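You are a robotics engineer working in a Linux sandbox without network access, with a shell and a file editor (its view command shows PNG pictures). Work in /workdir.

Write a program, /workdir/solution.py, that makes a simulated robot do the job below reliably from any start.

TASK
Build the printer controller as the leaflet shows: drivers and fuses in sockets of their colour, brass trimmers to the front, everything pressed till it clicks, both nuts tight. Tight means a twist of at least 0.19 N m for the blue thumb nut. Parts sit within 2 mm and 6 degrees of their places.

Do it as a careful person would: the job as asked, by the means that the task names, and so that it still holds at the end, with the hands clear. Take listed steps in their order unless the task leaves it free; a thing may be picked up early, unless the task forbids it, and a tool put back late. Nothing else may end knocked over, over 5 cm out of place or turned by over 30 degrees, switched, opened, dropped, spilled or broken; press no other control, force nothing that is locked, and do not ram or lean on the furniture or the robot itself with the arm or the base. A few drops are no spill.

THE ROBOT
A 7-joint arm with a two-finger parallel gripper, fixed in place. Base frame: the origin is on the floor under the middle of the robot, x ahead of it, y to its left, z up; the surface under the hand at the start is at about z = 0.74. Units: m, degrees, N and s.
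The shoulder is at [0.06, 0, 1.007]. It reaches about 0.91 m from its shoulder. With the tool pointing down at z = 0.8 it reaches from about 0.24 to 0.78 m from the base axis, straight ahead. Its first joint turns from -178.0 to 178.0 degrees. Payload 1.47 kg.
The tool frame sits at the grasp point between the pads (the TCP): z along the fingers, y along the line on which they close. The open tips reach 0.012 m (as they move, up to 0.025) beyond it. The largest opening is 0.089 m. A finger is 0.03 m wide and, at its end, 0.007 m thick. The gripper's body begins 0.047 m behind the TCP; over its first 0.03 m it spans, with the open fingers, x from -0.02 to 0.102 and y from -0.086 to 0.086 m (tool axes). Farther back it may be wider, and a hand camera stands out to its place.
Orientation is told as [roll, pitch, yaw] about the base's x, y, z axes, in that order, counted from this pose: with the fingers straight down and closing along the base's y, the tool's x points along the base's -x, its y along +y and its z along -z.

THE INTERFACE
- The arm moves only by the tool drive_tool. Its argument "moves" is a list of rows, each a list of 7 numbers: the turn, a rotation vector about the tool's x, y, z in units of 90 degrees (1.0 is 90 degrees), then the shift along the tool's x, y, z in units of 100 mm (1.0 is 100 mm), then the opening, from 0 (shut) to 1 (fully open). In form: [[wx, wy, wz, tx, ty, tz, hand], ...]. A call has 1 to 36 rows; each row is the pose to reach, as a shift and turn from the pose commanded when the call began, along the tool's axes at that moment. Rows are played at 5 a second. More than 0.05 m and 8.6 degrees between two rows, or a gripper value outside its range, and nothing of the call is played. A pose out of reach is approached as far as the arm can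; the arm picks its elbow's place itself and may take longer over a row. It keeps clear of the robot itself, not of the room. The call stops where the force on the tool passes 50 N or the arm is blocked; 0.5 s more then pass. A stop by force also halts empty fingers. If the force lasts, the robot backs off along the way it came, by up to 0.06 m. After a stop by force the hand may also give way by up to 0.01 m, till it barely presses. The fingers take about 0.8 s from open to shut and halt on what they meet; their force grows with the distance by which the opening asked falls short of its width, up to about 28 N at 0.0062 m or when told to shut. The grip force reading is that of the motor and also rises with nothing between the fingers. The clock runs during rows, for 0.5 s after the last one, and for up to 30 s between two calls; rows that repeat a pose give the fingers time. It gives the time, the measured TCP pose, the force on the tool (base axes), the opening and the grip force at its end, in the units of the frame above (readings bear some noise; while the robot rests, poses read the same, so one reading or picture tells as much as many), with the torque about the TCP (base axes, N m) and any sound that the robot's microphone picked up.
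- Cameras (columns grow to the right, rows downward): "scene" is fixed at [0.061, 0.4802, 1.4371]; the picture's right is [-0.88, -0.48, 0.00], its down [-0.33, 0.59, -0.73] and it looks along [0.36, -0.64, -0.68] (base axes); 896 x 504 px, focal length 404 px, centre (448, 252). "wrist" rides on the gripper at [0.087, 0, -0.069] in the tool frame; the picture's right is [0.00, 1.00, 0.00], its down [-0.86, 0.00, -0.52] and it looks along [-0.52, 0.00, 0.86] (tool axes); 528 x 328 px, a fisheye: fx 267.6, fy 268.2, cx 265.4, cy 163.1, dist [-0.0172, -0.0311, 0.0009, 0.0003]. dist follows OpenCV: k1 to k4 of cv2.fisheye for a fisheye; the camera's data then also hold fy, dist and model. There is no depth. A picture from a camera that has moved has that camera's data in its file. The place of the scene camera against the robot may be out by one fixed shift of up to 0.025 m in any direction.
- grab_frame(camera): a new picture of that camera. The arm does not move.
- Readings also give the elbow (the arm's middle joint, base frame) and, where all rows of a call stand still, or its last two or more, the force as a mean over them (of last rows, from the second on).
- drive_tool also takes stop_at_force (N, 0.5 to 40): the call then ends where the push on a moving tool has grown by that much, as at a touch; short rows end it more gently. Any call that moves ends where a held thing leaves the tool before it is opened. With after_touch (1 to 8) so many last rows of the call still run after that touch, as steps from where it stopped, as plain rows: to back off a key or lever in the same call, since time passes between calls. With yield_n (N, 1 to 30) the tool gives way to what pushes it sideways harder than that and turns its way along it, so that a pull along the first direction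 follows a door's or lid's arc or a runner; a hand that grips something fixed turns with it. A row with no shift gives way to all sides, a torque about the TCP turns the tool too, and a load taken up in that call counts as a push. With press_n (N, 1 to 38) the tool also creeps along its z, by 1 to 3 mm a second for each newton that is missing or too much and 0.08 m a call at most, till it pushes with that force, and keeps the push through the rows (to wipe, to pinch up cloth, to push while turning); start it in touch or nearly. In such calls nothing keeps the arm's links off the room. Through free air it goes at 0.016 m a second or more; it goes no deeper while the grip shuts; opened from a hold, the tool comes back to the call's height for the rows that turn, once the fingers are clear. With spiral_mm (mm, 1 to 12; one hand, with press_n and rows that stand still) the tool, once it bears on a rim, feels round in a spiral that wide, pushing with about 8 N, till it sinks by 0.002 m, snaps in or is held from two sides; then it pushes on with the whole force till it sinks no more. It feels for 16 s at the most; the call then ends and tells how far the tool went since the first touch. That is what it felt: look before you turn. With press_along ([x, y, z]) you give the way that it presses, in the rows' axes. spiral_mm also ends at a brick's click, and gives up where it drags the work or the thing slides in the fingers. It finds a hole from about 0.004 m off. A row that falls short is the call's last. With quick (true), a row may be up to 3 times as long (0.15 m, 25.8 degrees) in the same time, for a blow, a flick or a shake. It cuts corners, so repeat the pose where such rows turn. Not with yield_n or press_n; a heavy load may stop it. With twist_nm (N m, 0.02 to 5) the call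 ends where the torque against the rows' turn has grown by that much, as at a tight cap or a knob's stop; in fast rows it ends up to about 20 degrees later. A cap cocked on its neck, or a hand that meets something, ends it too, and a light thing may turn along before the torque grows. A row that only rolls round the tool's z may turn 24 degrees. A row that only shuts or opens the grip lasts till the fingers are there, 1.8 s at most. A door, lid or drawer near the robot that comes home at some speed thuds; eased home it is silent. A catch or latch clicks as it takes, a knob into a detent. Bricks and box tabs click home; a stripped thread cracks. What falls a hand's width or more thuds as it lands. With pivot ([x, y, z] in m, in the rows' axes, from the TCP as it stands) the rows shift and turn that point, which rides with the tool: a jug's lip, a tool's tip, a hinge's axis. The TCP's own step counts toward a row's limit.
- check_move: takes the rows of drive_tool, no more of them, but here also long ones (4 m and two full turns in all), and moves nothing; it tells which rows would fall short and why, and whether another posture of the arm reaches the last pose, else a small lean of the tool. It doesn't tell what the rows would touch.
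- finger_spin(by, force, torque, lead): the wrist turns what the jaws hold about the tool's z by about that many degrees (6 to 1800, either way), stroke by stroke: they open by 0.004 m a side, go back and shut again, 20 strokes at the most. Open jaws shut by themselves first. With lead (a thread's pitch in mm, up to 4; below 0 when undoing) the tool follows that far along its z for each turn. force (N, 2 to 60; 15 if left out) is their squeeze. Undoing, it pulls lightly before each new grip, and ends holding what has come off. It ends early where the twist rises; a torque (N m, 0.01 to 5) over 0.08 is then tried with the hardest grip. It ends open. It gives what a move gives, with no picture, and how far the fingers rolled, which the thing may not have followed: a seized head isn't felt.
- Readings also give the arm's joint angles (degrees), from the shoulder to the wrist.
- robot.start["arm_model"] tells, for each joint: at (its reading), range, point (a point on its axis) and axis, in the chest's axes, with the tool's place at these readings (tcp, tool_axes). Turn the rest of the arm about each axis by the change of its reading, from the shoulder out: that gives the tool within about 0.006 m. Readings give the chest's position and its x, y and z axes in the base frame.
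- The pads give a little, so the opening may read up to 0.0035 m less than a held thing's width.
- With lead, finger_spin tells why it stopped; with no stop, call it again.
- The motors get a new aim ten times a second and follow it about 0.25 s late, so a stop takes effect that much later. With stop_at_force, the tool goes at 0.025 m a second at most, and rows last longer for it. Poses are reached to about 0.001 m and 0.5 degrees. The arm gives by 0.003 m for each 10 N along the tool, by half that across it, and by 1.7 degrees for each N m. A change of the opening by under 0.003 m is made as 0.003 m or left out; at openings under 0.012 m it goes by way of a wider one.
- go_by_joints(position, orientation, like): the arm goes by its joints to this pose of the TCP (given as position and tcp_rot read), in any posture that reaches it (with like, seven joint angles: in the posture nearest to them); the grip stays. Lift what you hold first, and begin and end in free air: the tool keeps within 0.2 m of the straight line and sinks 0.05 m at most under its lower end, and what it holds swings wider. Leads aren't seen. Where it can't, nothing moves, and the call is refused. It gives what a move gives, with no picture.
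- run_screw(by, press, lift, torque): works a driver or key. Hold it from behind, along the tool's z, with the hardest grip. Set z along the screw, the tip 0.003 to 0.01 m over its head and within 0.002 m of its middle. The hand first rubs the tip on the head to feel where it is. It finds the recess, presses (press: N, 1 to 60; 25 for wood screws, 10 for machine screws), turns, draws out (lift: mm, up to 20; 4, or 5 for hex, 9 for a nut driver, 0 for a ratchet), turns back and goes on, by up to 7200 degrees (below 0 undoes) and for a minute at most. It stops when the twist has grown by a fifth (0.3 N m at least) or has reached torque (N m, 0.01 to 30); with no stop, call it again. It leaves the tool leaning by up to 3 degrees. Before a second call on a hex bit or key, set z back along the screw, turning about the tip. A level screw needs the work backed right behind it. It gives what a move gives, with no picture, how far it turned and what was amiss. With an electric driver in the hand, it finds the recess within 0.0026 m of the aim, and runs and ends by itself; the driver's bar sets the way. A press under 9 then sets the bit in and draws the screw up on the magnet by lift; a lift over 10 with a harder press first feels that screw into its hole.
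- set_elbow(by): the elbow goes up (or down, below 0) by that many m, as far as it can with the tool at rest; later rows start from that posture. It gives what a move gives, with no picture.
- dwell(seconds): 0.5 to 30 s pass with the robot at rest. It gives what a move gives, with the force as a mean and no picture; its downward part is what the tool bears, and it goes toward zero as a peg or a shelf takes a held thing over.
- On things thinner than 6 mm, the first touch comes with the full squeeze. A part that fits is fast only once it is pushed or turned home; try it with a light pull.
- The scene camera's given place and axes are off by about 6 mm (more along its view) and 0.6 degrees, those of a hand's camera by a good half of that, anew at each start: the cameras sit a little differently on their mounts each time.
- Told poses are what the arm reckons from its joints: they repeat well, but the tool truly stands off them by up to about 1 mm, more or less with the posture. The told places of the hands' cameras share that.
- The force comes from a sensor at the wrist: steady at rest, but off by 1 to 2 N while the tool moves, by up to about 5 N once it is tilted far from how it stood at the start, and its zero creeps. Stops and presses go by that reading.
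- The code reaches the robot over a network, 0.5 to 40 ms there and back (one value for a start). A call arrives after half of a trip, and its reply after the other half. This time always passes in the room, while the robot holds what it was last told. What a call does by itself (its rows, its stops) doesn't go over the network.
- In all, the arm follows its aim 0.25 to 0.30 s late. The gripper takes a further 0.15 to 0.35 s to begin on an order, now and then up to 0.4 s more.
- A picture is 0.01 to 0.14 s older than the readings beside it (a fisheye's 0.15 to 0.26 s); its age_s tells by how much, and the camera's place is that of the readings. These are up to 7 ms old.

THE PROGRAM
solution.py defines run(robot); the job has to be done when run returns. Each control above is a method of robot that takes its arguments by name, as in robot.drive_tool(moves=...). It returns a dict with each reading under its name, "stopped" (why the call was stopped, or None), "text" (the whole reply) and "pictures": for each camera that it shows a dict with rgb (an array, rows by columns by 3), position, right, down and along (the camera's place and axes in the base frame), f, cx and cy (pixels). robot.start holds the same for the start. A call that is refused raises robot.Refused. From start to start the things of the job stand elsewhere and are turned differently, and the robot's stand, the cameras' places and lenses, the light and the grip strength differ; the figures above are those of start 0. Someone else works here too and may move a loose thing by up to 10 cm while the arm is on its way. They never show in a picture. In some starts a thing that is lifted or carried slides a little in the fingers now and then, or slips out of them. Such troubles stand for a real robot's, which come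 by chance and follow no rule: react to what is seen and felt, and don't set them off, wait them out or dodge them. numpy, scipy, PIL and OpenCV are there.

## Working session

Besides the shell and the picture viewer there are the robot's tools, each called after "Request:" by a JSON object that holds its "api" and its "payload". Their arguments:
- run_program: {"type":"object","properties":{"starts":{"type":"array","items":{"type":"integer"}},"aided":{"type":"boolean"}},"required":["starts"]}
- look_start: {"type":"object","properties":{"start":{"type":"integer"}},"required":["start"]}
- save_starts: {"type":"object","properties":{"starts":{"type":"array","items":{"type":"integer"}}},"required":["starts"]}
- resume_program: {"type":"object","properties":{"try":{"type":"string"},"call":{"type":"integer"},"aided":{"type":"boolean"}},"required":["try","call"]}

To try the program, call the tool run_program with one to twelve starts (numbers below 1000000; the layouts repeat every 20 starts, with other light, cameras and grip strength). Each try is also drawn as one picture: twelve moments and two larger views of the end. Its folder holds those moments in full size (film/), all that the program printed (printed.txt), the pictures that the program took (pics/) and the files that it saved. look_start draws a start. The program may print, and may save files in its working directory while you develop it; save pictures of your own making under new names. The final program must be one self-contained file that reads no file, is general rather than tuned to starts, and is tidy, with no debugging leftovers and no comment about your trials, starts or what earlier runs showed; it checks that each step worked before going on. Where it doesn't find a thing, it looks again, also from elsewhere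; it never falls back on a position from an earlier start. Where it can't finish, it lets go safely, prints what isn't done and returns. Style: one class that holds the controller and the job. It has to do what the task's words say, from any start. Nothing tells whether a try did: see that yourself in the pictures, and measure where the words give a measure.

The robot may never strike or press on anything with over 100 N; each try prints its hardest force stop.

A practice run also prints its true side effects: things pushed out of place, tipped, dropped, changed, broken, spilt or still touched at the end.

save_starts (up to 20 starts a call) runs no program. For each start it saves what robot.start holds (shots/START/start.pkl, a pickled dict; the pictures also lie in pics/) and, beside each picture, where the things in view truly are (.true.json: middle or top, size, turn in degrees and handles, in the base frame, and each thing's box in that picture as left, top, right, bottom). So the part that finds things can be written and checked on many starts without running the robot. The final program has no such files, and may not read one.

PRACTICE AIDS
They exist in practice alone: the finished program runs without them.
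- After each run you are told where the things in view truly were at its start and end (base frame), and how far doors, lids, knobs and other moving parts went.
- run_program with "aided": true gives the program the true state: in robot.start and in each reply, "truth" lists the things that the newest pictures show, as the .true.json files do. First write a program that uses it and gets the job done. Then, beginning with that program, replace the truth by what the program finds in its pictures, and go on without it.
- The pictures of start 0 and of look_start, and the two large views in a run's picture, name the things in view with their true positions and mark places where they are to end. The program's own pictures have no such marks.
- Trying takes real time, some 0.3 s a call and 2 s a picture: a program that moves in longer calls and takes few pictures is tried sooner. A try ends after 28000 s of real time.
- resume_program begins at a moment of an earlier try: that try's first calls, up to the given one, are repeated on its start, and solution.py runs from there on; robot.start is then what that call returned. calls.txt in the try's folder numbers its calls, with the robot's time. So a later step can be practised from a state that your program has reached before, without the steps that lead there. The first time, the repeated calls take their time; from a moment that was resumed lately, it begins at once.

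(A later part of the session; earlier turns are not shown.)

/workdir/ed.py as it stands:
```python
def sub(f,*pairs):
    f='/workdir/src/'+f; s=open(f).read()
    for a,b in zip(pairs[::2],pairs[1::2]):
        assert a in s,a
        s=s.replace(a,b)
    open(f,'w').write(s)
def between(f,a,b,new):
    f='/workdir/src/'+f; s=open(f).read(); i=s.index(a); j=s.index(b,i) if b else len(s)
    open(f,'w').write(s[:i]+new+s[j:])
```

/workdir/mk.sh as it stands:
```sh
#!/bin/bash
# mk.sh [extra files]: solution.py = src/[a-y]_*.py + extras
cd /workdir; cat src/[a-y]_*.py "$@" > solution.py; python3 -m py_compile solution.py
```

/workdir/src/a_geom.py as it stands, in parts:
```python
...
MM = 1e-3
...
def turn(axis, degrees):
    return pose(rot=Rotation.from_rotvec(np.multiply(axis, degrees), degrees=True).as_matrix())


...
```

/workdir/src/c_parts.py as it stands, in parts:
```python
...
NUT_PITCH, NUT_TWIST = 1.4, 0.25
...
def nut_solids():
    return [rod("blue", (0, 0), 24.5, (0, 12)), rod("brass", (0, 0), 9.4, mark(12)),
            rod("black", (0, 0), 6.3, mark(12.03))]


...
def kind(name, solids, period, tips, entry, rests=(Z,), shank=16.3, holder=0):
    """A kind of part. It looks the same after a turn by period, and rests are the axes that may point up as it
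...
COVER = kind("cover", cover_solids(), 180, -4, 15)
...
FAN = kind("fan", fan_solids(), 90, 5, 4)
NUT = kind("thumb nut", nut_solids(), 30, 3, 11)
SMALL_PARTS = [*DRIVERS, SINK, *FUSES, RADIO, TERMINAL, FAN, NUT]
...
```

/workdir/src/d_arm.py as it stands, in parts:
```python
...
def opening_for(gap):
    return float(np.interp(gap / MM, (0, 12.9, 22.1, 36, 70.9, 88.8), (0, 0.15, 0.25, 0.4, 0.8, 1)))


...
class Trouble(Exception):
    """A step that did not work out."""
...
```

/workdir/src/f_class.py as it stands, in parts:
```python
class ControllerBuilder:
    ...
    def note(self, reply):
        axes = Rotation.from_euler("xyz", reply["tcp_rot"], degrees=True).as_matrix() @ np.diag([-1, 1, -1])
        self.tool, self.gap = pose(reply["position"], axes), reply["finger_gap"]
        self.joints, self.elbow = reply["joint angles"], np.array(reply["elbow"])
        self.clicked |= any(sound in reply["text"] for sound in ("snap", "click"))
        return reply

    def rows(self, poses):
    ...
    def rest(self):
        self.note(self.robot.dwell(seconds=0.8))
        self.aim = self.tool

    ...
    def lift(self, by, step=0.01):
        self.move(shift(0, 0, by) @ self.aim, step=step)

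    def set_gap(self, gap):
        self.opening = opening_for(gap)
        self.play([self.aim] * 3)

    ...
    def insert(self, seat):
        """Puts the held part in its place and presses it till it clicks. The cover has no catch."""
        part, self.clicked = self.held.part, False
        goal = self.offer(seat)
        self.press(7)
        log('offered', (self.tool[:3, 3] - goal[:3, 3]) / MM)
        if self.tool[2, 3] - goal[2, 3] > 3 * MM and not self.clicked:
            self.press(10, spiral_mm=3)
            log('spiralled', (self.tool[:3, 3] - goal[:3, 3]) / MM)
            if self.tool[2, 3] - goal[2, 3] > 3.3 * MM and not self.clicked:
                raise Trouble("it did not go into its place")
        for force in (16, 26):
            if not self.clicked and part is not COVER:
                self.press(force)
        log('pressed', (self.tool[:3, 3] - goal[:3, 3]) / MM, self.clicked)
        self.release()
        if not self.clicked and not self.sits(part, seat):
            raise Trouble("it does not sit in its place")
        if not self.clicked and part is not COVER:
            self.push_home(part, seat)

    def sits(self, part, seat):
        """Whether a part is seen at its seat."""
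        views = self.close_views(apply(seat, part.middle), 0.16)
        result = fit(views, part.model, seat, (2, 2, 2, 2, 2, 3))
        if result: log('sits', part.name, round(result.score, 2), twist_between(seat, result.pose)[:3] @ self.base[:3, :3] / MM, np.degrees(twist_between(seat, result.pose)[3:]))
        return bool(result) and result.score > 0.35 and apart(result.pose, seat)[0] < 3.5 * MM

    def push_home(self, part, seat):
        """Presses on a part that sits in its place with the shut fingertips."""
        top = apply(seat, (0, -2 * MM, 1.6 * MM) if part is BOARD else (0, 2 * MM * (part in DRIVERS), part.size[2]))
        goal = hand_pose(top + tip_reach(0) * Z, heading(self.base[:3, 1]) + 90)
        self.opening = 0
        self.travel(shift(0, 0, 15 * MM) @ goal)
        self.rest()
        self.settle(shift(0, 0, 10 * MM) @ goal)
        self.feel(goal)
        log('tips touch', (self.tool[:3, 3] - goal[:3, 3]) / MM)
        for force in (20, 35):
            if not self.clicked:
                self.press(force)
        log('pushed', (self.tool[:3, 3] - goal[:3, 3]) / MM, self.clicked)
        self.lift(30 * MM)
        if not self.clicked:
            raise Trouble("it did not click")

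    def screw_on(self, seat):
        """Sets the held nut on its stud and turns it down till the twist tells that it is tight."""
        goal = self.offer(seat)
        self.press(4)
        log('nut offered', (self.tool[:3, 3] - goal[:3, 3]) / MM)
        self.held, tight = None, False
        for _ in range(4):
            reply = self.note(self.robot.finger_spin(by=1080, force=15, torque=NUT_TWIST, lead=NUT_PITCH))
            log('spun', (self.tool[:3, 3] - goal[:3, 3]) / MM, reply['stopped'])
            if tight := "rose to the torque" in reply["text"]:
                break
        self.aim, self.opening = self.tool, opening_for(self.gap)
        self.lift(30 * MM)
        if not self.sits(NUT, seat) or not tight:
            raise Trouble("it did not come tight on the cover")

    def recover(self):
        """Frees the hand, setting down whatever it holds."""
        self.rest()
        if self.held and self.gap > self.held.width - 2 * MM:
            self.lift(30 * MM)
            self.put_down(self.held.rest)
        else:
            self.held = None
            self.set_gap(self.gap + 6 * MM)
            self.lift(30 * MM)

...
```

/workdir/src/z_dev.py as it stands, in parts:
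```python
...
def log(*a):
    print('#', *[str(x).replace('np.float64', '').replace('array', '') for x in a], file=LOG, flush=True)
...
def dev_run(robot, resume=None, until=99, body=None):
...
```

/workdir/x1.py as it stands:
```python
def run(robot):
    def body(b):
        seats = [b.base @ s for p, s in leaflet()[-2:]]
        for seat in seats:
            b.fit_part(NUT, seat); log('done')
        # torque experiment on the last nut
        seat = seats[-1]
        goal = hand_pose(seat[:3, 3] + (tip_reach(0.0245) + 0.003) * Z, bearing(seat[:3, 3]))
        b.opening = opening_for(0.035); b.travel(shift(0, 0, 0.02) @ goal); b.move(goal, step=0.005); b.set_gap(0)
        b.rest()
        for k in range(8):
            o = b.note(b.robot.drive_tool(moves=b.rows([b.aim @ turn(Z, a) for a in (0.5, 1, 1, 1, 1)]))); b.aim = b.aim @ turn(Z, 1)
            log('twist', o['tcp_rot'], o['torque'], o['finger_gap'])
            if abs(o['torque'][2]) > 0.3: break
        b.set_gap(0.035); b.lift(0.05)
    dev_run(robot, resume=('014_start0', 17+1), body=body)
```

Request:
{"api": "resume_program", "payload": {"try": "014_start0", "call": 1850}}

```text
start 0: the program ran to its end; ended at 2862 s after 304 calls; force stops 2, the hardest at 70 N; side effects: none; picture: runs/016_start0/film.png
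truly, at the start (base frame, m): controller cover middle [0.545, 0.011, 0.756], turned -92.0 degrees; controller board middle [0.279, 0.102, 0.757], turned -88.0 degrees; red stepper driver middle [0.311, -0.287, 0.746], turned -70.0 degrees; green stepper driver middle [0.274, -0.049, 0.746], turned -100.0 degrees; purple stepper driver middle [0.239, -0.215, 0.746], turned 168.0 degrees; white stepper driver middle [0.336, -0.143, 0.746], turned -100.0 degrees; blue stepper driver middle [0.279, -0.13, 0.746], turned -49.0 degrees; small heat sink middle [0.49, -0.131, 0.746], turned 117.0 degrees; small heat sink middle [0.574, -0.206, 0.746], turned 21.0 degrees; small heat sink middle [0.484, 0.078, 0.746], turned -46.0 degrees; small heat sink middle [0.279, -0.083, 0.746], turned 38.0 degrees; small heat sink middle [0.365, 0.045, 0.746], turned -71.0 degrees; radio module middle [0.221, -0.07, 0.747], turned -20.0 degrees; red fuse middle [0.425, 0.18, 0.755], turned -90.0 degrees; yellow fuse middle [0.381, 0.18, 0.755], turned -90.0 degrees; green terminal block middle [0.444, 0.108, 0.747], turned 69.0 degrees
truly, at the end (base frame, m): controller cover middle [0.424, -0.025, 0.788], turned -90.0 degrees; controller board middle [0.423, -0.025, 0.756], turned -90.0 degrees; radio module middle [0.405, -0.025, 0.762], turned -90.0 degrees; red fuse middle [0.405, 0.012, 0.764], turned -90.0 degrees; yellow fuse middle [0.405, -0.062, 0.764], turned 90.0 degrees; green terminal block middle [0.405, 0.049, 0.764], turned 90.0 degrees; green terminal block middle [0.405, -0.099, 0.764], turned 90.0 degrees; cover fan middle [0.424, -0.025, 0.793], turned 90.0 degrees; blue thumb nut middle [0.423, 0.084, 0.794], turned -150.0 degrees; blue thumb nut middle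 [0.429, 0.089, 0.806], turned -177.0 degrees; sensor case middle [0.266, -0.36, 0.764], turned -90.0 degrees; bed glue tube middle [0.338, -0.36, 0.782], turned -90.0 degrees; grease pot middle [0.266, -0.44, 0.765], turned -90.0 degrees; rod oil bottle middle [0.338, -0.44, 0.784], turned -90.0 degrees; white tray middle [0.483, -0.4, 0.751], turned -90.0 degrees
thumb nut: it did not come tight on the cover
thumb nut: it did not come tight on the cover
thumb nut: it was not found
thumb nut: it was not found
Traceback (most recent call last):
  File "solution.py", line 1470, in dev_run
    if body: return body(b)
                    ~~~~^^^
  File "solution.py", line 1483, in body
    b.fit_part(NUT, seat); log('done')
    ~~~~~~~~~~^^^^^^^^^^^
  File "solution.py", line 1385, in fit_part
    raise Trouble(f"the {part.name} is not fitted")
<run_path>.Trouble: the thumb nut is not fitted
```

```bash
cd /workdir; grep -v "ranked\|picture\|check" runs/016_start0/log.txt | cut -c1-250 | head -50
```

```text
1853 travel<close_views 11 526.7 -168.8 822.2 [0.1, 0.1, 89.9] F [1.2, -0.6, 0.3] g 88.8 q7 52
1858 travel<close_views 19 505.1 -188.1 821.3 [-0.3, -0.1, -179.9] F [1.4, -0.5, 0.1] g 88.8 q7 -40
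# inspect thumb nut ([525.8, -189.2, 739.8, -1.9, -0.6, 14.6], (0.73), 0.87)
# grip thumb nut [-0.0, 0.0, 28.1, 180.0, 0.0, 30.0] cost 0 w 24.5 gap 34.5  direct
1863 travel<take 10 526.1 -189.5 792.6 [0.1, 0.2, -135.6] F [1.7, -0.5, -0.1] g 33.7 q7 -89
# hover ([525.5, -188.9, 740.0, 0.0, -0.0, 12.3], (0.79), 'off', ([-0.2,  0.3]))
1866 settle<take 1 525.3 -188.8 791.6 [0.0, -0.3, -137.5] F [1.1, -0.8, -0.3] g 33.7 q7 -87
1868 settle<take 1 525.0 -189.0 792.7 [0.1, 0.0, -137.9] F [1.2, -0.3, -0.3] g 33.7 q7 -87
1870 creep<take 13 5 525.4 -188.6 768.4 [0.0, -0.1, -137.5] F [0.9, -0.4, 0.0] g 33.7 q7 -89
1872 set_gap<take 3 525.3 -188.7 768.5 [0.0, -0.1, -137.5] F [1.0, -0.4, 0.0] g 24.4 q7 -89
1873 lift<take 5 526.0 -188.9 780.1 [0.0, -0.1, -137.5] F [1.2, -0.5, -0.4] g 24.4 q7 -88
1875 travel<offer 15 423.4 83.5 840.3 [-0.3, 0.1, -179.6] F [1.0, -0.4, 0.1] g 24.4 q7 22
# in hand 0.65 [-0.7  0.1  0.9] [0.  1.7 0. ] gap 0.0
1878 settle<offer 1 423.1 82.9 830.3 [0.2, 0.1, -179.6] F [1.2, -0.6, -0.3] g 24.4 q7 21
1880 settle<offer 1 422.6 84.0 830.3 [-0.2, -0.1, -179.6] F [1.3, -0.3, -0.2] g 24.4 q7 20
1882 creep<feel 19 4 422.6 83.6 822.5 [-0.2, -0.1, -179.6] F [0.7, -0.5, 0.4] g 24.4 q7 19 stopped in row 10: TOUCH
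1883 press<screw_on 6 4 422.6 83.6 822.4 [-0.2, -0.2, -179.7] F [-0.5, -0.6, 3.4] g 24.4 q7 19
# nut offered [0.  0.  5.9]
1884 screw_on<fit_part finger_spin 1080 15 0.25 1.4 423.2 83.7 819.5 [-0.2, -0.4, 39.4] F [0.8, -0.5, 0.0] g 37.6 q7 163 fingers rolled: 1040.0 strokes: 7
# spun [0.6 0.1 3. ] None
1885 screw_on<fit_part finger_spin 1080 15 0.25 1.4 423.0 83.4 816.8 [0.0, 0.4, 48.9] F [1.0, -0.8, 0.0] g 37.6 q7 153 fingers rolled: 890.0 strokes: 6
# spun [ 0.4 -0.2  0.3] None
1886 screw_on<fit_part finger_spin 1080 15 0.25 1.4 423.4 83.9 816.3 [0.0, 0.0, -134.1] F [0.9, -0.9, -0.1] g 37.6 q7 5 fingers rolled: 233.0 strokes: 4 stopped: the twist at the wrist rose to the torque asked for
# spun [ 0.8  0.3 -0.2] the twist at the wrist rose to the torque asked for
1887 lift<screw_on 4 423.7 83.7 846.7 [0.0, 0.0, -134.1] F [1.1, -0.9, 0.1] g 37.6 q7 4
1890 travel<close_views 4 411.9 65.5 869.8 [0.0, 0.2, -119.9] F [1.0, -0.9, -0.1] g 88.8 q7 -10
1895 travel<close_views 17 405.1 94.6 870.0 [0.3, -0.1, 150.3] F [0.8, -0.9, 0.3] g 88.8 q7 70
# sits thumb nut 0.33 [-0.1  0.2 -0.7] [ 0.5 -1.1  1.6]
# TROUBLE thumb nut it did not come tight on the cover
1899 set_gap<recover 3 405.1 94.5 870.0 [0.3, -0.1, 150.4] F [1.1, -0.8, 0.4] g 88.8 q7 70
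1900 lift<recover 4 405.1 94.6 901.0 [0.2, 0.0, 149.9] F [0.7, -0.6, 0.1] g 88.8 q7 70
1903 travel<close_views 16 525.8 -241.5 809.8 [0.0, 20.1, 149.5] F [1.3, -1.8, -0.2] g 88.8 q7 51
1908 travel<close_views 22 563.3 -265.2 920.5 [1.8, -0.4, -101.4] F [1.0, -0.9, -0.5] g 88.8 q7 -74
1909 travel<close_views 4 566.9 -266.7 858.0 [-0.1, 0.3, -89.9] F [0.8, -1.0, 0.0] g 88.8 q7 -84
# inspect thumb nut ([567.2, -262.7, 739.8, 1.3, -1.6, 11.1], (0.78), 0.9)
# grip thumb nut [0.0, -8.0, 28.1, 180.0, 0.0, 90.0] cost 364 w 24.5 gap 34.5  
1914 travel<take 5 569.6 -270.9 792.9 [0.0, -0.2, -78.7] F [1.3, -0.8, 0.3] g 34.0 q7 -92
# hover ([566.8, -263.1, 740.0, 0.0, -0.0, 13.1], (0.64), 'off', ([-0.5, -0.3]))
1917 settle<take 1 568.9 -271.0 792.5 [0.0, -0.2, -77.2] F [1.0, -0.8, 0.2] g 34.0 q7 -94
1919 creep<take 13 5 568.2 -270.8 767.2 [-0.1, 0.3, -76.7] F [0.9, -0.8, 0.2] g 34.0 q7 -94
1921 set_gap<take 3 568.2 -270.7 767.4 [-0.1, 0.3, -76.7] F [1.0, -0.9, -0.1] g 24.1 q7 -94
1922 lift<take 5 568.2 -270.8 779.5 [-0.1, 0.2, -76.7] F [0.8, -0.7, -0.2] g 24.1 q7 -94
1925 travel<put_down 22 485.1 176.8 929.7 [0.1, 0.2, -164.8] F [1.0, -0.6, -0.1] g 24.1 q7 29
1926 travel<put_down 4 486.0 177.7 777.3 [0.1, 0.2, -164.6] F [0.6, -0.8, 0.0] g 24.1 q7 40
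1927 creep<put_down 15 3 486.1 177.0 767.7 [0.1, 0.2, -164.7] F [0.8, -0.9, 0.6] g 24.1 q7 41 stopped in row 13: TOUCH
# put down [494.3, 179.2, 740.0, 0.0, -0.0, -75.0] cost -1006 touch 0.3
1929 set_gap<release 3 486.2 177.1 767.7 [0.1, 0.2, -164.7] F [0.8, -0.8, 0.3] g 33.7 q7 41
1930 lift<release 4 485.9 176.9 797.4 [0.1, 0.3, -164.7] F [0.9, -0.9, 0.0] g 33.7 q7 38
1933 travel<close_views 4 476.2 169.0 822.0 [0.1, 0.1, -150.3] F [0.8, -1.0, 0.2] g 88.8 q7 22
1938 travel<close_views 17 504.7 161.7 821.6 [0.0, 0.3, -59.7] F [1.0, -0.7, 0.0] g 88.8 q7 -61
```

```bash
cd /workdir; cat > t.py <<'E'
from ed import *
f='f_class.py'
sub('c_parts.py','NUT = kind("thumb nut", nut_solids(), 30, 3, 11)','NUT = kind("thumb nut", nut_solids(), 30, 3, 7)')
sub(f,'''        if not self.clicked and not self.sits(part, seat):
            raise Trouble("it does not sit in its place")
        if not self.clicked and part is not COVER:
            self.push_home(part, seat)
''','''        if not self.clicked and part is not COVER:
            self.push_home(part, seat)
''')
between(f,'    def sits(self','    def push_home','')
between(f,'        self.held, tight = None, False','    def recover','''        self.held, rolled, tight = None, 0, False
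        while rolled < 4000 and not tight:
            reply = self.note(self.robot.finger_spin(by=1080, force=15, torque=NUT_TWIST, lead=NUT_PITCH))
            log('spun', (self.tool[:3, 3] - goal[:3, 3]) / MM, reply['stopped'], [k for k in reply if 'roll' in k], reply.get('fingers rolled'))
            tight = "rose to the torque" in reply["text"]
            rolled += reply["fingers_rolled"] if "fingers_rolled" in reply else 1000 - 700 * tight
        self.aim, self.opening = self.tool, opening_for(self.gap)
        self.lift(30 * MM)
        if not tight or rolled < 1200:
            raise Trouble("it did not come tight on the cover")

''')
E
python3 t.py; ./mk.sh src/z_dev.py x1.py
```

```text
(no output)
```

Request:
{"api": "resume_program", "payload": {"try": "014_start0", "call": 1850}}

```text
start 0: the program ran to its end; ended at 2629 s after 119 calls; force stops 0; side effects: none; picture: runs/017_start0/film.png
truly, at the start (base frame, m): controller cover middle [0.545, 0.011, 0.756], turned -92.0 degrees; controller board middle [0.279, 0.102, 0.757], turned -88.0 degrees; red stepper driver middle [0.311, -0.287, 0.746], turned -70.0 degrees; green stepper driver middle [0.274, -0.049, 0.746], turned -100.0 degrees; purple stepper driver middle [0.239, -0.215, 0.746], turned 168.0 degrees; white stepper driver middle [0.336, -0.143, 0.746], turned -100.0 degrees; blue stepper driver middle [0.279, -0.13, 0.746], turned -49.0 degrees; small heat sink middle [0.49, -0.131, 0.746], turned 117.0 degrees; small heat sink middle [0.574, -0.206, 0.746], turned 21.0 degrees; small heat sink middle [0.484, 0.078, 0.746], turned -46.0 degrees; small heat sink middle [0.279, -0.083, 0.746], turned 38.0 degrees; small heat sink middle [0.365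, 0.045, 0.746], turned -71.0 degrees; radio module middle [0.221, -0.07, 0.747], turned -20.0 degrees; red fuse middle [0.425, 0.18, 0.755], turned -90.0 degrees; yellow fuse middle [0.381, 0.18, 0.755], turned -90.0 degrees; green terminal block middle [0.444, 0.108, 0.747], turned 69.0 degrees
truly, at the end (base frame, m): controller cover middle [0.424, -0.025, 0.788], turned -90.0 degrees; controller board middle [0.423, -0.025, 0.756], turned -90.0 degrees; white stepper driver middle [0.438, -0.059, 0.761], turned -90.0 degrees; blue stepper driver middle [0.438, -0.093, 0.761], turned -90.0 degrees; radio module middle [0.405, -0.025, 0.762], turned -90.0 degrees; cover fan middle [0.424, -0.025, 0.793], turned 90.0 degrees; blue thumb nut middle [0.423, 0.084, 0.794], turned -144.0 degrees; blue thumb nut middle [0.423, -0.133, 0.794], turned -131.0 degrees; cover rest middle [0.545, 0.011, 0.746], turned -92.0 degrees; bed glue tube middle [0.338, -0.36, 0.782], turned -90.0 degrees; sensor case middle [0.266, -0.36, 0.764], turned -90.0 degrees; leaflet middle [0.725, -0.113, 0.873], turned -87.0 degrees; white tray middle [0.483, -0.4, 0.751], turned -90.0 degrees; circuit board rest middle [0.279, 0.102, 0.746], turned -88.0 degrees; rod oil bottle middle [0.338, -0.44, 0.784], turned -90.0 degrees; grease pot middle [0.266, -0.44, 0.765], turned -90.0 degrees
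```

```bash
cd /workdir; grep "^#" runs/017_start0/log.txt | grep -v ranked | cut -c1-250 | head -50
```

```text
# inspect thumb nut ([526.1, -188.9, 740.0, -2.3, -0.8, 9.3], (0.71), 0.87)
# grip thumb nut [-0.0, 0.0, 28.1, 180.0, 0.0, 30.0] cost 0 w 24.5 gap 34.5  direct
# hover ([525.6, -188.8, 740.0, 0.0, -0.0, 5.4], (0.77), 'off', ([-0.4,  0.1]))
# in hand 0.61 [-1.1 -0.   1.2] [ 0.1  2.  -0.1] gap 0.0
# nut offered [ 0.1 -0.2  6.1]
# spun [-0.2  0.2  2.8] None ['fingers rolled'] 1040.0
# spun [0.7 1.2 0.9] None ['fingers rolled'] 890.0
# spun [-0.   0.4  0.4] the twist at the wrist rose to the torque asked for ['fingers rolled'] 232.0
# done
# inspect thumb nut ([567.2, -262.7, 739.8, 1.3, -1.7, 10.5], (0.76), 0.9)
# grip thumb nut [-0.0, 8.0, 28.1, 180.0, 0.0, 90.0] cost 364 w 24.5 gap 34.5  
# hover ([567.2, -263.0, 740.0, 0.0, -0.0, 20.4], (0.71), 'off', ([ 0.1, -0.2]))
# put down [515.7, -224.7, 740.0, 0.0, -0.0, -120.0] cost -1008 touch 0.1
# inspect thumb nut ([516.9, -224.8, 740.0, -0.8, -4.4, 14.5], (0.78), 0.85)
# grip thumb nut [-0.0, 0.0, 28.1, 180.0, 0.0, 0.0] cost 0 w 24.5 gap 34.5  direct
# hover ([516.2, -224.9, 740.0, -0.0, -0.0, 5.8], (0.67), 'off', ([-0.7, -0.1]))
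# in hand 0.7 [-1.3  0.1  1.4] [ 0.1  2.  -0.1] gap 0.0
# nut offered [ 0.1 -0.1  6.2]
# spun [-0.9  0.1  4.4] None ['fingers rolled'] 1040.0
# spun [-1.6 -0.3  4.4] None ['fingers rolled'] 900.0
# spun [0.  0.  3.6] the twist at the wrist rose to the torque asked for ['fingers rolled'] 232.0
# done
# twist [-0.1, 0.0, 158.9] [0.21, 0.13, -0.02] 0.0244
# twist [-0.1, -0.1, 157.9] [0.02, 0.1, 0.07] 0.0244
# twist [-0.1, -0.1, 156.8] [0.14, 0.13, 0.04] 0.0244
# twist [-0.2, -0.1, 156.1] [0.2, 0.11, 0.07] 0.0244
# twist [-0.2, -0.1, 155.2] [0.21, 0.07, 0.14] 0.0244
# twist [-0.2, -0.1, 154.2] [-0.04, 0.15, 0.19] 0.0241
# twist [-0.2, -0.1, 153.1] [0.03, 0.09, 0.22] 0.0241
# twist [-0.2, -0.1, 152.3] [0.1, 0.18, 0.12] 0.0244
```

```bash
cd /workdir; grep -n "finger_spin\|lift<screw" runs/017_start0/log.txt | cut -c1-120; cat > x1.py <<'E'
def run(robot):
    def body(b):
        b.rest()
        def yaw():
            o = b.robot.grab_frame(camera='wrist'); return [(t['centre'], t['yaw'], {k: v for k, v in t.items() if k not in ('name','centre','yaw','size','box','tilt','foot_top_z')}) for t in o['truth'] if 'nut' in t['name'] and t['centre'][1] > 0]
        log('start', yaw())
        b.opening = 0; b.set_gap(0); b.rest()
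        for d, n in ((3, 12), (-3, 14)):
          for k in range(n):
            o = b.note(b.robot.drive_tool(moves=b.rows([b.aim @ turn(Z, d * a) for a in (0.33, 0.66, 1)]))); b.aim = b.aim @ turn(Z, d)
            log('twist', o['tcp_rot'][2], o['torque'][2], o['finger_gap'], yaw() if k % 2 else '', o['text'].count('crack'))
        b.set_gap(0.035); b.lift(0.05)
    dev_run(robot, resume=('014_start0', 18), body=body)
E
./mk.sh src/z_dev.py x1.py
```

```text
23:1882 screw_on<fit_part finger_spin 1080 15 0.25 1.4 423.2 83.8 819.3 [0.0, -0.2, 39.1] F [0.9, -0.8, 0.1] g 37.6 q7 1
25:1883 screw_on<fit_part finger_spin 1080 15 0.25 1.4 424.1 84.8 817.4 [-0.3, 0.0, 48.3] F [0.9, -0.6, -0.2] g 37.6 q7 
27:1884 screw_on<fit_part finger_spin 1080 15 0.25 1.4 423.4 84.0 816.9 [0.1, -0.4, -128.4] F [1.0, -0.6, -0.1] g 37.6 q
29:1885 lift<screw_on 4 423.7 84.4 847.1 [0.2, -0.3, -128.4] F [0.9, -0.6, -0.2] g 37.6 q7 0
75:1951 screw_on<fit_part finger_spin 1080 15 0.25 1.4 422.5 -133.5 820.2 [-0.1, -0.1, 9.6] F [1.0, -0.7, -0.1] g 37.6 q
77:1952 screw_on<fit_part finger_spin 1080 15 0.25 1.4 421.8 -133.9 820.2 [-0.6, -0.3, 8.9] F [0.8, -0.7, 0.0] g 37.6 q7
79:1953 screw_on<fit_part finger_spin 1080 15 0.25 1.4 423.4 -133.6 819.4 [0.1, -0.1, -175.1] F [1.0, -0.9, 0.1] g 37.6 
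81:1954 lift<screw_on 4 423.3 -133.3 849.0 [0.1, -0.1, -175.0] F [0.9, -0.5, -0.2] g 37.6 q7 10
```

Request:
{"api": "resume_program", "payload": {"try": "017_start0", "call": 1884, "aided": true}}

```text
start 0: the program ran to its end; ended at 2401 s after 45 calls; force stops 0; side effects: none; picture: runs/018_start0/film.png
truly, at the start (base frame, m): controller cover middle [0.545, 0.011, 0.756], turned -92.0 degrees; controller board middle [0.279, 0.102, 0.757], turned -88.0 degrees; red stepper driver middle [0.311, -0.287, 0.746], turned -70.0 degrees; green stepper driver middle [0.274, -0.049, 0.746], turned -100.0 degrees; purple stepper driver middle [0.239, -0.215, 0.746], turned 168.0 degrees; white stepper driver middle [0.336, -0.143, 0.746], turned -100.0 degrees; blue stepper driver middle [0.279, -0.13, 0.746], turned -49.0 degrees; small heat sink middle [0.49, -0.131, 0.746], turned 117.0 degrees; small heat sink middle [0.574, -0.206, 0.746], turned 21.0 degrees; small heat sink middle [0.484, 0.078, 0.746], turned -46.0 degrees; small heat sink middle [0.279, -0.083, 0.746], turned 38.0 degrees; small heat sink middle [0.365, 0.045, 0.746], turned -71.0 degrees; radio module middle [0.221, -0.07, 0.747], turned -20.0 degrees; red fuse middle [0.425, 0.18, 0.755], turned -90.0 degrees; yellow fuse middle [0.381, 0.18, 0.755], turned -90.0 degrees; green terminal block middle [0.444, 0.108, 0.747], turned 69.0 degrees
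truly, at the end (base frame, m): controller cover middle [0.424, -0.025, 0.788], turned -90.0 degrees; controller board middle [0.423, -0.025, 0.756], turned -90.0 degrees; radio module middle [0.405, -0.025, 0.762], turned -90.0 degrees; cover fan middle [0.424, -0.025, 0.793], turned 90.0 degrees; blue thumb nut middle [0.423, 0.084, 0.794], turned -111.0 degrees; blue thumb nut middle [0.567, -0.263, 0.746], turned 58.0 degrees; cover rest middle [0.545, 0.011, 0.746], turned -92.0 degrees; circuit board rest middle [0.279, 0.102, 0.746], turned -88.0 degrees; drive shaft middle [0.468, 0.34, 0.787], turned -90.0 degrees; grey thumb nut middle [0.403, 0.355, 0.746], turned -90.0 degrees; tall pillar middle [0.548, 0.345, 0.776], turned -90.0 degrees; short axle spacer middle [0.348, 0.385, 0.744], turned -90.0 degrees; leaflet middle [0.725, -0.113, 0.873], turned -87.0 degrees; grey thumb nut middle [0.403, 0.42, 0.746], turned -90.0 degrees; tall pillar middle [0.548, 0.41, 0.776], turned -90.0 degrees; drive knob middle [0.468, 0.43, 0.747], turned -90.0 degrees
```

```bash
cd /workdir; grep "^#" runs/018_start0/log.txt | grep -v ranked | cut -c1-250 | head -50
```

```text
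# start [([0.423, 0.084, 0.794], -144.0, {}), ([0.403, 0.355, 0.746], -90.0, {}), ([0.403, 0.42, 0.746], -90.0, {})]
# twist -131.0 0.3 0.0244  0
# twist -133.8 0.41 0.0244 [([0.423, 0.084, 0.794], -145.0, {}), ([0.403, 0.355, 0.746], -90.0, {})] 0
# twist -137.0 0.33 0.0248  0
# twist -139.9 0.32 0.0248 [([0.423, 0.084, 0.794], -146.0, {}), ([0.403, 0.355, 0.746], -90.0, {})] 0
# twist -142.8 0.24 0.0248  0
# twist -145.7 0.27 0.0248 [([0.423, 0.084, 0.794], -146.0, {}), ([0.403, 0.355, 0.746], -90.0, {})] 0
# twist -149.3 0.19 0.0248  0
# twist -152.1 0.13 0.0248 [([0.423, 0.084, 0.794], -146.0, {})] 0
# twist -155.2 0.17 0.0248  0
# twist -158.2 0.13 0.0244 [([0.423, 0.084, 0.794], -147.0, {})] 0
# twist -161.0 0.21 0.0241  0
# twist -163.7 0.29 0.0244 [([0.423, 0.084, 0.794], -147.0, {})] 0
# twist -161.7 -0.19 0.0241  0
# twist -159.1 -0.17 0.0244 [([0.423, 0.084, 0.794], -146.0, {})] 0
# twist -156.2 -0.27 0.0244  0
# twist -153.0 -0.25 0.0244 [([0.423, 0.084, 0.794], -142.0, {})] 0
# twist -149.6 -0.15 0.0244  0
# twist -146.7 -0.11 0.0244 [([0.423, 0.084, 0.794], -136.0, {}), ([0.403, 0.355, 0.746], -90.0, {})] 0
# twist -143.8 -0.11 0.0244  0
# twist -140.5 -0.07 0.0244 [([0.423, 0.084, 0.794], -129.0, {}), ([0.403, 0.355, 0.746], -90.0, {})] 0
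# twist -137.6 0.01 0.0244  0
# twist -134.7 -0.01 0.0244 [([0.423, 0.084, 0.794], -124.0, {}), ([0.403, 0.355, 0.746], -90.0, {})] 0
# twist -131.3 -0.04 0.0244  0
# twist -128.4 -0.02 0.0244 [([0.423, 0.084, 0.794], -117.0, {}), ([0.403, 0.355, 0.746], -90.0, {}), ([0.403, 0.42, 0.746], -90.0, {})] 0
# twist -125.5 0.01 0.0244  0
# twist -122.6 0.02 0.0244 [([0.423, 0.084, 0.794], -111.0, {}), ([0.403, 0.355, 0.746], -90.0, {}), ([0.403, 0.42, 0.746], -90.0, {})] 0
```

```bash
cd /workdir; cat > t.py <<'E'
from ed import *
f='f_class.py'
sub(f,'''            log('spun', (self.tool[:3, 3] - goal[:3, 3]) / MM, reply['stopped'], [k for k in reply if 'roll' in k], reply.get('fingers rolled'))
            tight = "rose to the torque" in reply["text"]
            rolled += reply["fingers_rolled"] if "fingers_rolled" in reply else 1000 - 700 * tight
''','''            rolled, tight = rolled + max(reply["fingers rolled"], 100), "rose to the torque" in reply["text"]
            log('spun', (self.tool[:3, 3] - goal[:3, 3]) / MM, rolled, reply['stopped'])
''','rolled < 1200','rolled < 1500')
E
python3 t.py
cat > x1.py <<'E'
def run(robot):
    dev_run(robot)
E
./mk.sh src/z_dev.py x1.py
```

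```text
(no output)
```

Request:
{"api": "run_program", "payload": {"starts": [4,6,11]}}

```text
start 4: the program ran to its end; ended at 1811 s after 1673 calls; force stops 1, the hardest at 50 N; side effects: none; picture: runs/019_start4/film.png
truly, at the start (base frame, m): controller cover middle [0.422, 0.556, 0.756], turned -50.0 degrees; controller board middle [0.152, 0.459, 0.757], turned -42.0 degrees; red stepper driver middle [0.438, 0.203, 0.746], turned -17.0 degrees; green stepper driver middle [0.384, 0.291, 0.746], turned 88.0 degrees; purple stepper driver middle [0.403, 0.144, 0.746], turned -31.0 degrees; white stepper driver middle [0.422, 0.272, 0.746], turned -78.0 degrees; blue stepper driver middle [0.241, 0.298, 0.746], turned -48.0 degrees; small heat sink middle [0.256, 0.377, 0.746], turned 3.0 degrees; small heat sink middle [0.283, 0.59, 0.746], turned 30.0 degrees; small heat sink middle [0.43, 0.455, 0.746], turned -33.0 degrees; small heat sink middle [0.511, 0.302, 0.746], turned -23.0 degrees; small heat sink middle [0.425, 0.319, 0.746], turned 44.0 degrees; radio module middle [0.666, 0.428, 0.747], turned 120.0 degrees; red fuse middle [0.207, 0.626, 0.747], turned 166.0 degrees; yellow fuse middle [0.177, 0.573, 0.755], turned -45.0 degrees; green terminal block middle [0.287, 0.423, 0.745], turned -100.0 degrees
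truly, at the end (base frame, m): controller cover middle [0.422, 0.556, 0.756], turned -50.0 degrees; controller board middle [0.352, 0.458, 0.756], turned -45.0 degrees; red stepper driver middle [0.314, 0.517, 0.761], turned -45.0 degrees; green stepper driver middle [0.338, 0.492, 0.761], turned -45.0 degrees; purple stepper driver middle [0.362, 0.468, 0.761], turned -45.0 degrees; white stepper driver middle [0.386, 0.444, 0.761], turned -45.0 degrees; blue stepper driver middle [0.41, 0.42, 0.761], turned -45.0 degrees; small heat sink middle [0.316, 0.518, 0.773], turned 135.0 degrees; small heat sink middle [0.34, 0.494, 0.773], turned -45.0 degrees; small heat sink middle [0.412, 0.422, 0.773], turned -45.0 degrees; small heat sink middle [0.364, 0.47, 0.773], turned -45.0 degrees; small heat sink middle [0.388, 0.446, 0.773], turned 135.0 degrees; radio module middle [0.666, 0.428, 0.747], turned 120.0 degrees; red fuse middle [0.313, 0.472, 0.768], turned 135.0 degrees; green terminal block middle [0.287, 0.423, 0.745], turned -100.0 degrees; green terminal block middle [0.309, 0.564, 0.745], turned 115.0 degrees
red driver: a pose is out of reach
red driver: a pose is out of reach
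heat sink: it was not found
heat sink: it was not found
red fuse: the arm stopped short
red fuse: it was not found
red fuse: it was not found
red fuse: it was not found
Traceback (most recent call last):
  File "solution.py", line 1463, in dev_run
    b.fit_part(part, b.base @ seat)
    ~~~~~~~~~~^^^^^^^^^^^^^^^^^^^^^
  File "solution.py", line 1375, in fit_part
    raise Trouble(f"the {part.name} is not fitted")
<run_path>.Trouble: the red fuse is not fitted

start 6: the program ran to its end; ended at 596 s after 687 calls; force stops 0; side effects: none; picture: runs/019_start6/film.png
truly, at the start (base frame, m): controller cover middle [0.448, 0.515, 0.756], turned -48.0 degrees; controller board middle [0.193, 0.436, 0.757], turned -47.0 degrees; red stepper driver middle [0.418, 0.229, 0.746], turned -16.0 degrees; green stepper driver middle [0.281, 0.276, 0.746], turned 147.0 degrees; purple stepper driver middle [0.514, 0.222, 0.746], turned -51.0 degrees; white stepper driver middle [0.348, 0.298, 0.746], turned -25.0 degrees; blue stepper driver middle [0.342, 0.223, 0.746], turned -53.0 degrees; small heat sink middle [0.414, 0.125, 0.746], turned 83.0 degrees; small heat sink middle [0.56, 0.368, 0.746], turned -117.0 degrees; small heat sink middle [0.223, 0.322, 0.746], turned 128.0 degrees; small heat sink middle [0.402, 0.476, 0.746], turned 34.0 degrees; small heat sink middle [0.394, 0.295, 0.746], turned -132.0 degrees; radio module middle [0.24, 0.493, 0.747], turned -134.0 degrees; red fuse middle [0.235, 0.59, 0.745], turned 97.0 degrees; yellow fuse middle [0.206, 0.562, 0.745], turned 7.0 degrees; green terminal block middle [0.397, 0.748, 0.745], turned 67.0 degrees
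truly, at the end (base frame, m): controller cover middle [0.448, 0.515, 0.756], turned -48.0 degrees; controller board middle [0.387, 0.423, 0.756], turned -45.0 degrees; red stepper driver middle [0.35, 0.481, 0.761], turned -45.0 degrees; purple stepper driver middle [0.514, 0.222, 0.746], turned -51.0 degrees; small heat sink middle [0.414, 0.125, 0.746], turned 83.0 degrees; small heat sink middle [0.56, 0.368, 0.746], turned -117.0 degrees; small heat sink middle [0.402, 0.476, 0.746], turned 34.0 degrees; small heat sink middle [0.394, 0.295, 0.746], turned -132.0 degrees; radio module middle [0.24, 0.493, 0.747], turned -134.0 degrees; red fuse middle [0.235, 0.59, 0.745], turned 97.0 degrees; yellow fuse middle [0.206, 0.562, 0.745], turned 7.0 degrees; green terminal block middle [0.397, 0.748, 0.745], turned 67.0 degrees; green terminal block middle [0.301, 0.597, 0.745], turned 61.0 degrees; cover fan middle [0.484, 0.17, 0.745], turned -127.0 degrees; blue thumb nut middle [0.543, 0.274, 0.746], turned 53.0 degrees; blue thumb nut middle [0.604, 0.31, 0.746], turned 100.0 degrees
red driver: the arm stopped short
red driver: it was not found
red driver: it was not found
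red driver: no pose for it is in reach
Traceback (most recent call last):
  File "solution.py", line 1463, in dev_run
    b.fit_part(part, b.base @ seat)
    ~~~~~~~~~~^^^^^^^^^^^^^^^^^^^^^
  File "solution.py", line 1375, in fit_part
    raise Trouble(f"the {part.name} is not fitted")
<run_path>.Trouble: the red driver is not fitted

start 11: the program ran to its end; ended at 1145 s after 941 calls; force stops 1, the hardest at 50 N; side effects: none; picture: runs/019_start11/film.png
truly, at the start (base frame, m): controller cover middle [0.626, 0.004, 0.756], turned -107.0 degrees; controller board middle [0.315, 0.078, 0.757], turned -102.0 degrees; red stepper driver middle [0.352, -0.11, 0.746], turned -122.0 degrees; green stepper driver middle [0.313, -0.055, 0.746], turned -90.0 degrees; purple stepper driver middle [0.303, -0.186, 0.746], turned -70.0 degrees; white stepper driver middle [0.415, -0.159, 0.746], turned 5.0 degrees; blue stepper driver middle [0.289, -0.107, 0.746], turned -122.0 degrees; small heat sink middle [0.326, -0.317, 0.746], turned -163.0 degrees; small heat sink middle [0.429, 0.126, 0.746], turned 136.0 degrees; small heat sink middle [0.459, -0.207, 0.746], turned 0.0 degrees; small heat sink middle [0.409, 0.055, 0.746], turned 98.0 degrees; small heat sink middle [0.49, -0.186, 0.746], turned -126.0 degrees; radio module middle [0.384, -0.205, 0.747], turned 161.0 degrees; red fuse middle [0.495, 0.181, 0.745], turned -141.0 degrees; yellow fuse middle [0.446, 0.164, 0.747], turned 22.0 degrees; green terminal block middle [0.53, 0.0, 0.745], turned 5.0 degrees
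truly, at the end (base frame, m): controller cover middle [0.626, 0.004, 0.756], turned -107.0 degrees; controller board middle [0.473, -0.025, 0.756], turned -90.0 degrees; red stepper driver middle [0.487, 0.043, 0.761], turned -90.0 degrees; green stepper driver middle [0.487, 0.009, 0.761], turned -90.0 degrees; purple stepper driver middle [0.488, -0.025, 0.761], turned -89.0 degrees; white stepper driver middle [0.488, -0.059, 0.761], turned -90.0 degrees; blue stepper driver middle [0.488, -0.093, 0.761], turned -90.0 degrees; small heat sink middle [0.49, -0.093, 0.773], turned -89.0 degrees; small heat sink middle [0.49, -0.025, 0.773], turned 90.0 degrees; small heat sink middle [0.489, 0.009, 0.773], turned 90.0 degrees; small heat sink middle [0.489, 0.043, 0.773], turned 90.0 degrees; small heat sink middle [0.49, -0.059, 0.773], turned -90.0 degrees; radio module middle [0.384, -0.205, 0.747], turned 161.0 degrees; red fuse middle [0.455, 0.013, 0.764], turned 90.0 degrees; yellow fuse middle [0.447, 0.158, 0.749], turned 20.0 degrees; green terminal block middle [0.53, 0.0, 0.745], turned 5.0 degrees
red driver: the grip missed it
red fuse: the grip missed it
red fuse: the grip missed it
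red fuse: the grip missed it
yellow fuse: the grip missed it
yellow fuse: it is no longer where it was
yellow fuse: it is no longer where it was
yellow fuse: it is no longer where it was
Traceback (most recent call last):
  File "solution.py", line 1463, in dev_run
    b.fit_part(part, b.base @ seat)
    ~~~~~~~~~~^^^^^^^^^^^^^^^^^^^^^
  File "solution.py", line 1375, in fit_part
    raise Trouble(f"the {part.name} is not fitted")
<run_path>.Trouble: the yellow fuse is not fitted
```

```bash
cd /workdir; grep -h "TROUBLE\|====" runs/019_start*/log.txt | cut -c1-100 | awk '/TROUBLE/{print prev; print} {prev=$0} END{print prev}'
```

```text
# ==== checkpoint 1 call 165 real 80 sim 60
# TROUBLE red driver the grip missed it
# ==== checkpoint 11 call 683 real 331 sim 269
# TROUBLE red fuse the grip missed it
# TROUBLE red fuse the grip missed it
# TROUBLE red fuse the grip missed it
# TROUBLE red fuse the grip missed it
# TROUBLE red fuse the grip missed it
# ==== checkpoint 12 call 830 real 408 sim 330
# TROUBLE yellow fuse the grip missed it
# TROUBLE yellow fuse the grip missed it
# TROUBLE yellow fuse it is no longer where it was
# TROUBLE yellow fuse it is no longer where it was
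# TROUBLE yellow fuse it is no longer where it was
# TROUBLE yellow fuse it is no longer where it was
# TROUBLE yellow fuse it is no longer where it was
# ==== checkpoint 1 call 164 real 83 sim 63
# TROUBLE red driver a pose is out of reach
# TROUBLE red driver a pose is out of reach
# TROUBLE red driver a pose is out of reach
# ==== checkpoint 10 call 634 real 341 sim 268
# TROUBLE heat sink it was not found
# TROUBLE heat sink it was not found
# TROUBLE heat sink it was not found
# ==== checkpoint 11 call 1102 real 511 sim 409
# TROUBLE red fuse the arm stopped short
# TROUBLE red fuse the arm stopped short
# TROUBLE red fuse it was not found
# TROUBLE red fuse it was not found
# TROUBLE red fuse it was not found
# TROUBLE red fuse it was not found
# TROUBLE red fuse it was not found
# ==== checkpoint 1 call 162 real 83 sim 64
# TROUBLE red driver the arm stopped short
# TROUBLE red driver the arm stopped short
# TROUBLE red driver it was not found
# TROUBLE red driver it was not found
# TROUBLE red driver it was not found
# TROUBLE red driver it was not found
# TROUBLE red driver no pose for it is in reach
# TROUBLE red driver no pose for it is in reach
```

```bash
cd /workdir; cat > lg <<'E'
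#!/bin/bash
# lg run start from to : raw log between call numbers
awk -v a=$3 -v b=$4 '/^[0-9]/{n=$1} n>=a&&n<=b' runs/$1_start$2/log.txt | grep -v " picture " | cut -c1-${5:-230}
E
chmod +x lg; grep -n "TROUBLE" -B1 runs/019_start6/log.txt | head -3 | cut -c1-200; ./lg 019 6 162 215
```

```text
108-197 lift<release 4 348.8 481.2 802.6 [0.0, 0.0, 135.3] F [0.2, 0.2, 0.1] g 29.6 q7 94
109:# TROUBLE red driver the arm stopped short
--
165 travel<close_views 10 435.1 219.0 816.0 [0.0, 0.2, -29.8] F [-0.2, 0.3, 0.0] g 88.9 q7 -123
170 travel<close_views 17 408.3 211.5 815.1 [-0.1, 0.2, -120.1] F [0.0, 0.2, 0.1] g 88.9 q7 -30
# inspect red driver ([418.0, 229.3, 740.0, -0.1, 1.0, -16.5], (0.81), 0.9)
# grip red driver [0.0, 0.0, 32.3, 180.0, 0.0, 0.0] cost 0 w 20.3 gap 30.3  direct
175 travel<take 14 418.1 229.2 796.8 [0.3, 0.2, 163.4] F [-0.2, 0.1, 0.1] g 30.0 q7 44
# hover ([417.8, 229.1, 740.0, -0.0, -0.0, -16.5], (0.85), 'off', ([-0.2, -0.2]))
178 settle<take 1 418.3 229.3 795.5 [-0.1, -0.2, 163.5] F [0.1, 0.4, 0.0] g 30.0 q7 42
180 settle<take 1 417.5 228.6 795.5 [0.2, 0.2, 163.5] F [0.1, 0.3, -0.2] g 30.0 q7 43
182 creep<take 12 5 417.5 229.1 772.5 [-0.1, -0.2, 163.9] F [0.1, 0.3, 0.1] g 30.0 q7 40
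184 set_gap<take 3 417.6 229.2 772.8 [-0.1, -0.2, 163.9] F [0.0, 0.2, 0.0] g 20.3 q7 40
185 lift<take 5 417.4 229.1 784.6 [-0.1, -0.2, 163.9] F [0.1, 0.2, -0.3] g 20.3 q7 41
187 travel<offer 13 350.0 481.5 805.9 [0.0, 0.1, 134.9] F [0.2, 0.0, 0.0] g 20.3 q7 95
# in hand 0.66 [ 0.5  0.3 -0.3] [ 0.   0.8 -0. ] gap 0.0
190 settle<offer 1 349.7 481.3 797.0 [0.0, 0.1, 134.9] F [0.2, 0.3, 0.1] g 20.3 q7 94
192 creep<feel 15 4 349.2 481.9 789.3 [0.0, 0.1, 135.4] F [0.2, -0.2, 0.7] g 20.3 q7 94 stopped in row 13: TOUCH
193 press<insert 6 7 349.3 482.1 789.1 [-0.2, 0.0, 135.4] F [-0.5, -1.6, 6.9] g 20.3 q7 94
# offered [-0.   0.8  1.1]
194 press<insert 6 16 349.4 482.1 788.9 [-0.2, 0.0, 135.3] F [-3.3, -5.8, 16.0] g 20.3 q7 94
195 press<insert 6 26 349.4 481.6 787.9 [0.0, 0.0, 135.4] F [-6.2, -10.7, 25.8] g 20.3 q7 94 heard: snap
# pressed [ 0.1  0.3 -0.1] True
196 set_gap<release 3 349.3 481.5 787.9 [0.0, 0.0, 135.3] F [0.1, 0.4, 0.2] g 29.6 q7 94
197 lift<release 4 348.8 481.2 802.6 [0.0, 0.0, 135.3] F [0.2, 0.2, 0.1] g 29.6 q7 94
# TROUBLE red driver the arm stopped short
199 set_gap<recover 3 349.5 481.8 802.7 [0.0, 0.0, 135.3] F [0.2, 0.3, 0.0] g 35.5 q7 94
200 lift<recover 4 349.2 481.2 832.7 [0.0, -0.1, 135.3] F [0.2, 0.1, 0.0] g 35.5 q7 95
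# ranked red driver [(0.58, [485.6, 169.8]), (0.55, [235.9, 587.9]), (0.51, [281.8, 274.1]), (0.5, [608.8, 89.4]), (0.47, [624.4, 71.1]), (0.45, [641.4, 54.1])]
203 travel<go_see 18 256.0 687.4 885.3 [0.1, 25.0, -135.0] F [0.2, 0.0, -0.2] g 88.9 q7 42
208 travel<go_see 6 361.7 581.4 884.8 [-0.1, 25.0, -134.9] F [0.1, 0.2, -0.1] g 88.9 q7 29
213 travel<go_see 8 468.0 476.0 884.1 [-0.1, 25.0, -134.9] F [0.1, 0.2, -0.1] g 88.9 q7 7
```

```bash
cd /workdir; ./lg 019 4 164 215 200; echo; ./lg 019 11 165 200 200
```

```text
167 travel<close_views 11 422.4 237.7 811.7 [0.1, 20.0, 120.1] F [0.3, 0.2, 0.3] g 88.9 q7 112
172 travel<close_views 17 403.7 186.0 811.9 [-0.2, 19.9, -150.0] F [0.5, 0.1, 0.3] g 88.9 q7 25
# inspect red driver ([438.2, 202.8, 739.1, -0.4, 1.3, -17.5], (0.77), 0.9)
# grip red driver [0.0, 0.0, 32.3, 180.0, 0.0, 90.0] cost 0 w 15.2 gap 25.2  direct
177 travel<take 14 438.3 203.3 795.6 [0.1, -0.4, -107.4] F [0.7, 0.3, 0.1] g 24.7 q7 -16
# hover ([438.8, 202.6, 740.0, 0.0, 0.0, -17.4], (0.57), 'off', ([ 0.7, -0.2]))
180 settle<take 1 439.1 202.2 795.9 [-0.1, 0.1, -107.5] F [0.3, 0.2, 0.3] g 24.7 q7 -16
182 creep<take 12 5 438.7 202.6 772.4 [-0.1, 0.0, -107.0] F [0.3, 0.1, 0.5] g 24.7 q7 -13
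184 set_gap<take 3 441.2 203.1 776.5 [0.1, 0.1, -107.0] F [3.2, -0.7, 6.9] g 12.0 q7 -14 stopped in row 1: the force on the tool passed its limit at 50 N (the readings are from after the stop); the co
185 lift<take 5 439.0 202.8 784.4 [0.1, 0.1, -107.0] F [0.2, 0.1, 0.0] g 0.0 q7 -15
186 check travel<offer row 6, 7, 8 (row 6: joint 1 at its end (1 is at the shoulder); short by 0.014 m and 1.0 degrees; another posture
# TROUBLE red driver a pose is out of reach
188 set_gap<recover 3 439.1 203.0 784.4 [0.0, 0.1, -107.0] F [0.4, 0.3, 0.2] g 6.0 q7 -15
189 lift<recover 4 438.8 203.0 814.6 [0.1, 0.1, -107.0] F [0.6, 0.1, -0.3] g 6.0 q7 -18
# ranked red driver [(0.64, [585.8, 123.1]), (0.61, [609.9, 84.9]), (0.57, [208.1, 625.1]), (0.57, [210.9, 608.1]), (0.57, [318.5, 336.6]), (0.54, [666.4, 427.2])]
192 travel<go_see 21 220.1 726.4 892.3 [0.0, 24.9, -134.8] F [0.6, 0.0, 0.0] g 88.9 q7 20
195 raise_elbow<go_see set_elbow 0.2 219.9 726.6 892.5 [0.1, 24.9, -135.1] F [0.4, -0.1, 0.2] g 88.9 q7 37 out of reach, approached as far as the arm can: row 1
199 travel<go_see 6 327.4 621.2 892.2 [-0.2, 25.1, -135.0] F [0.6, 0.3, 0.3] g 88.9 q7 25
204 travel<go_see 8 433.4 515.3 892.9 [0.2, 25.1, -134.7] F [0.4, 0.4, -0.1] g 88.9 q7 8
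209 travel<go_see 8 537.9 408.5 890.9 [0.2, 25.1, -134.8] F [0.2, 0.0, 0.3] g 88.9 q7 -16
214 travel<go_see 8 645.2 303.1 892.4 [-0.2, 24.9, -135.1] F [0.6, -0.2, 0.2] g 88.9 q7 -37

168 travel<close_views 6 357.2 -123.2 826.7 [0.0, 0.1, -90.2] F [0.3, 0.0, 0.4] g 88.8 q7 -96
173 travel<close_views 17 337.7 -116.1 826.1 [0.2, 0.1, -179.9] F [0.4, 0.2, 0.5] g 88.8 q7 -12
# inspect red driver ([351.7, -109.7, 740.6, -0.4, 1.5, -122.3], (0.84), 0.88)
# grip red driver [-0.0, 0.0, 32.3, 180.0, 0.0, 0.0] cost 0 w 20.3 gap 30.3  direct
178 travel<take 22 352.0 -109.7 796.7 [0.2, -0.1, 57.4] F [0.5, 0.0, 0.8] g 29.7 q7 103
179 travel<take 1 352.1 -109.7 796.8 [0.2, -0.1, 57.5] F [0.2, 0.1, 0.6] g 29.7 q7 103
# hover ([351.7, -109.7, 740.0, 0.0, -0.0, -122.5], (0.8), 'off', ([-0.,  0.]))
182 settle<take 1 351.1 -110.1 795.3 [0.2, -0.1, 57.5] F [0.7, -0.1, 0.3] g 29.7 q7 103
184 settle<take 1 352.0 -109.2 795.3 [-0.2, 0.2, 57.5] F [0.6, 0.2, 0.6] g 29.7 q7 103
186 creep<take 12 5 352.1 -109.8 773.0 [-0.2, 0.2, 57.5] F [0.6, -0.2, 0.7] g 29.7 q7 103
188 set_gap<take 3 351.8 -109.8 776.7 [0.0, 0.0, 57.5] F [2.5, -0.4, 1.7] g 0.0 q7 102 stopped in row 3: the force on the tool passed its limit at 50 N (the readings are from after the stop); the comm
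# TROUBLE red driver the grip missed it
190 set_gap<recover 3 352.8 -110.3 776.5 [0.0, 0.0, 57.5] F [0.7, -0.2, 0.7] g 5.9 q7 102
191 lift<recover 4 351.9 -109.6 804.7 [-0.1, 0.0, 57.5] F [0.5, 0.0, 0.3] g 5.9 q7 103
# ranked red driver [(1.03, [352.3, -110.5]), (0.59, [495.5, 181.8]), (0.59, [473.5, 179.8]), (0.58, [526.4, -130.1]), (0.55, [510.4, -150.1]), (0.53, [494.4, -150.2])]
194 travel<close_views 3 351.9 -95.9 825.0 [0.0, 0.0, 60.0] F [0.3, 0.0, 1.0] g 88.8 q7 103
199 travel<close_views 17 338.2 -108.9 826.2 [0.1, -0.1, 150.1] F [0.6, 0.0, 0.3] g 88.8 q7 16
```

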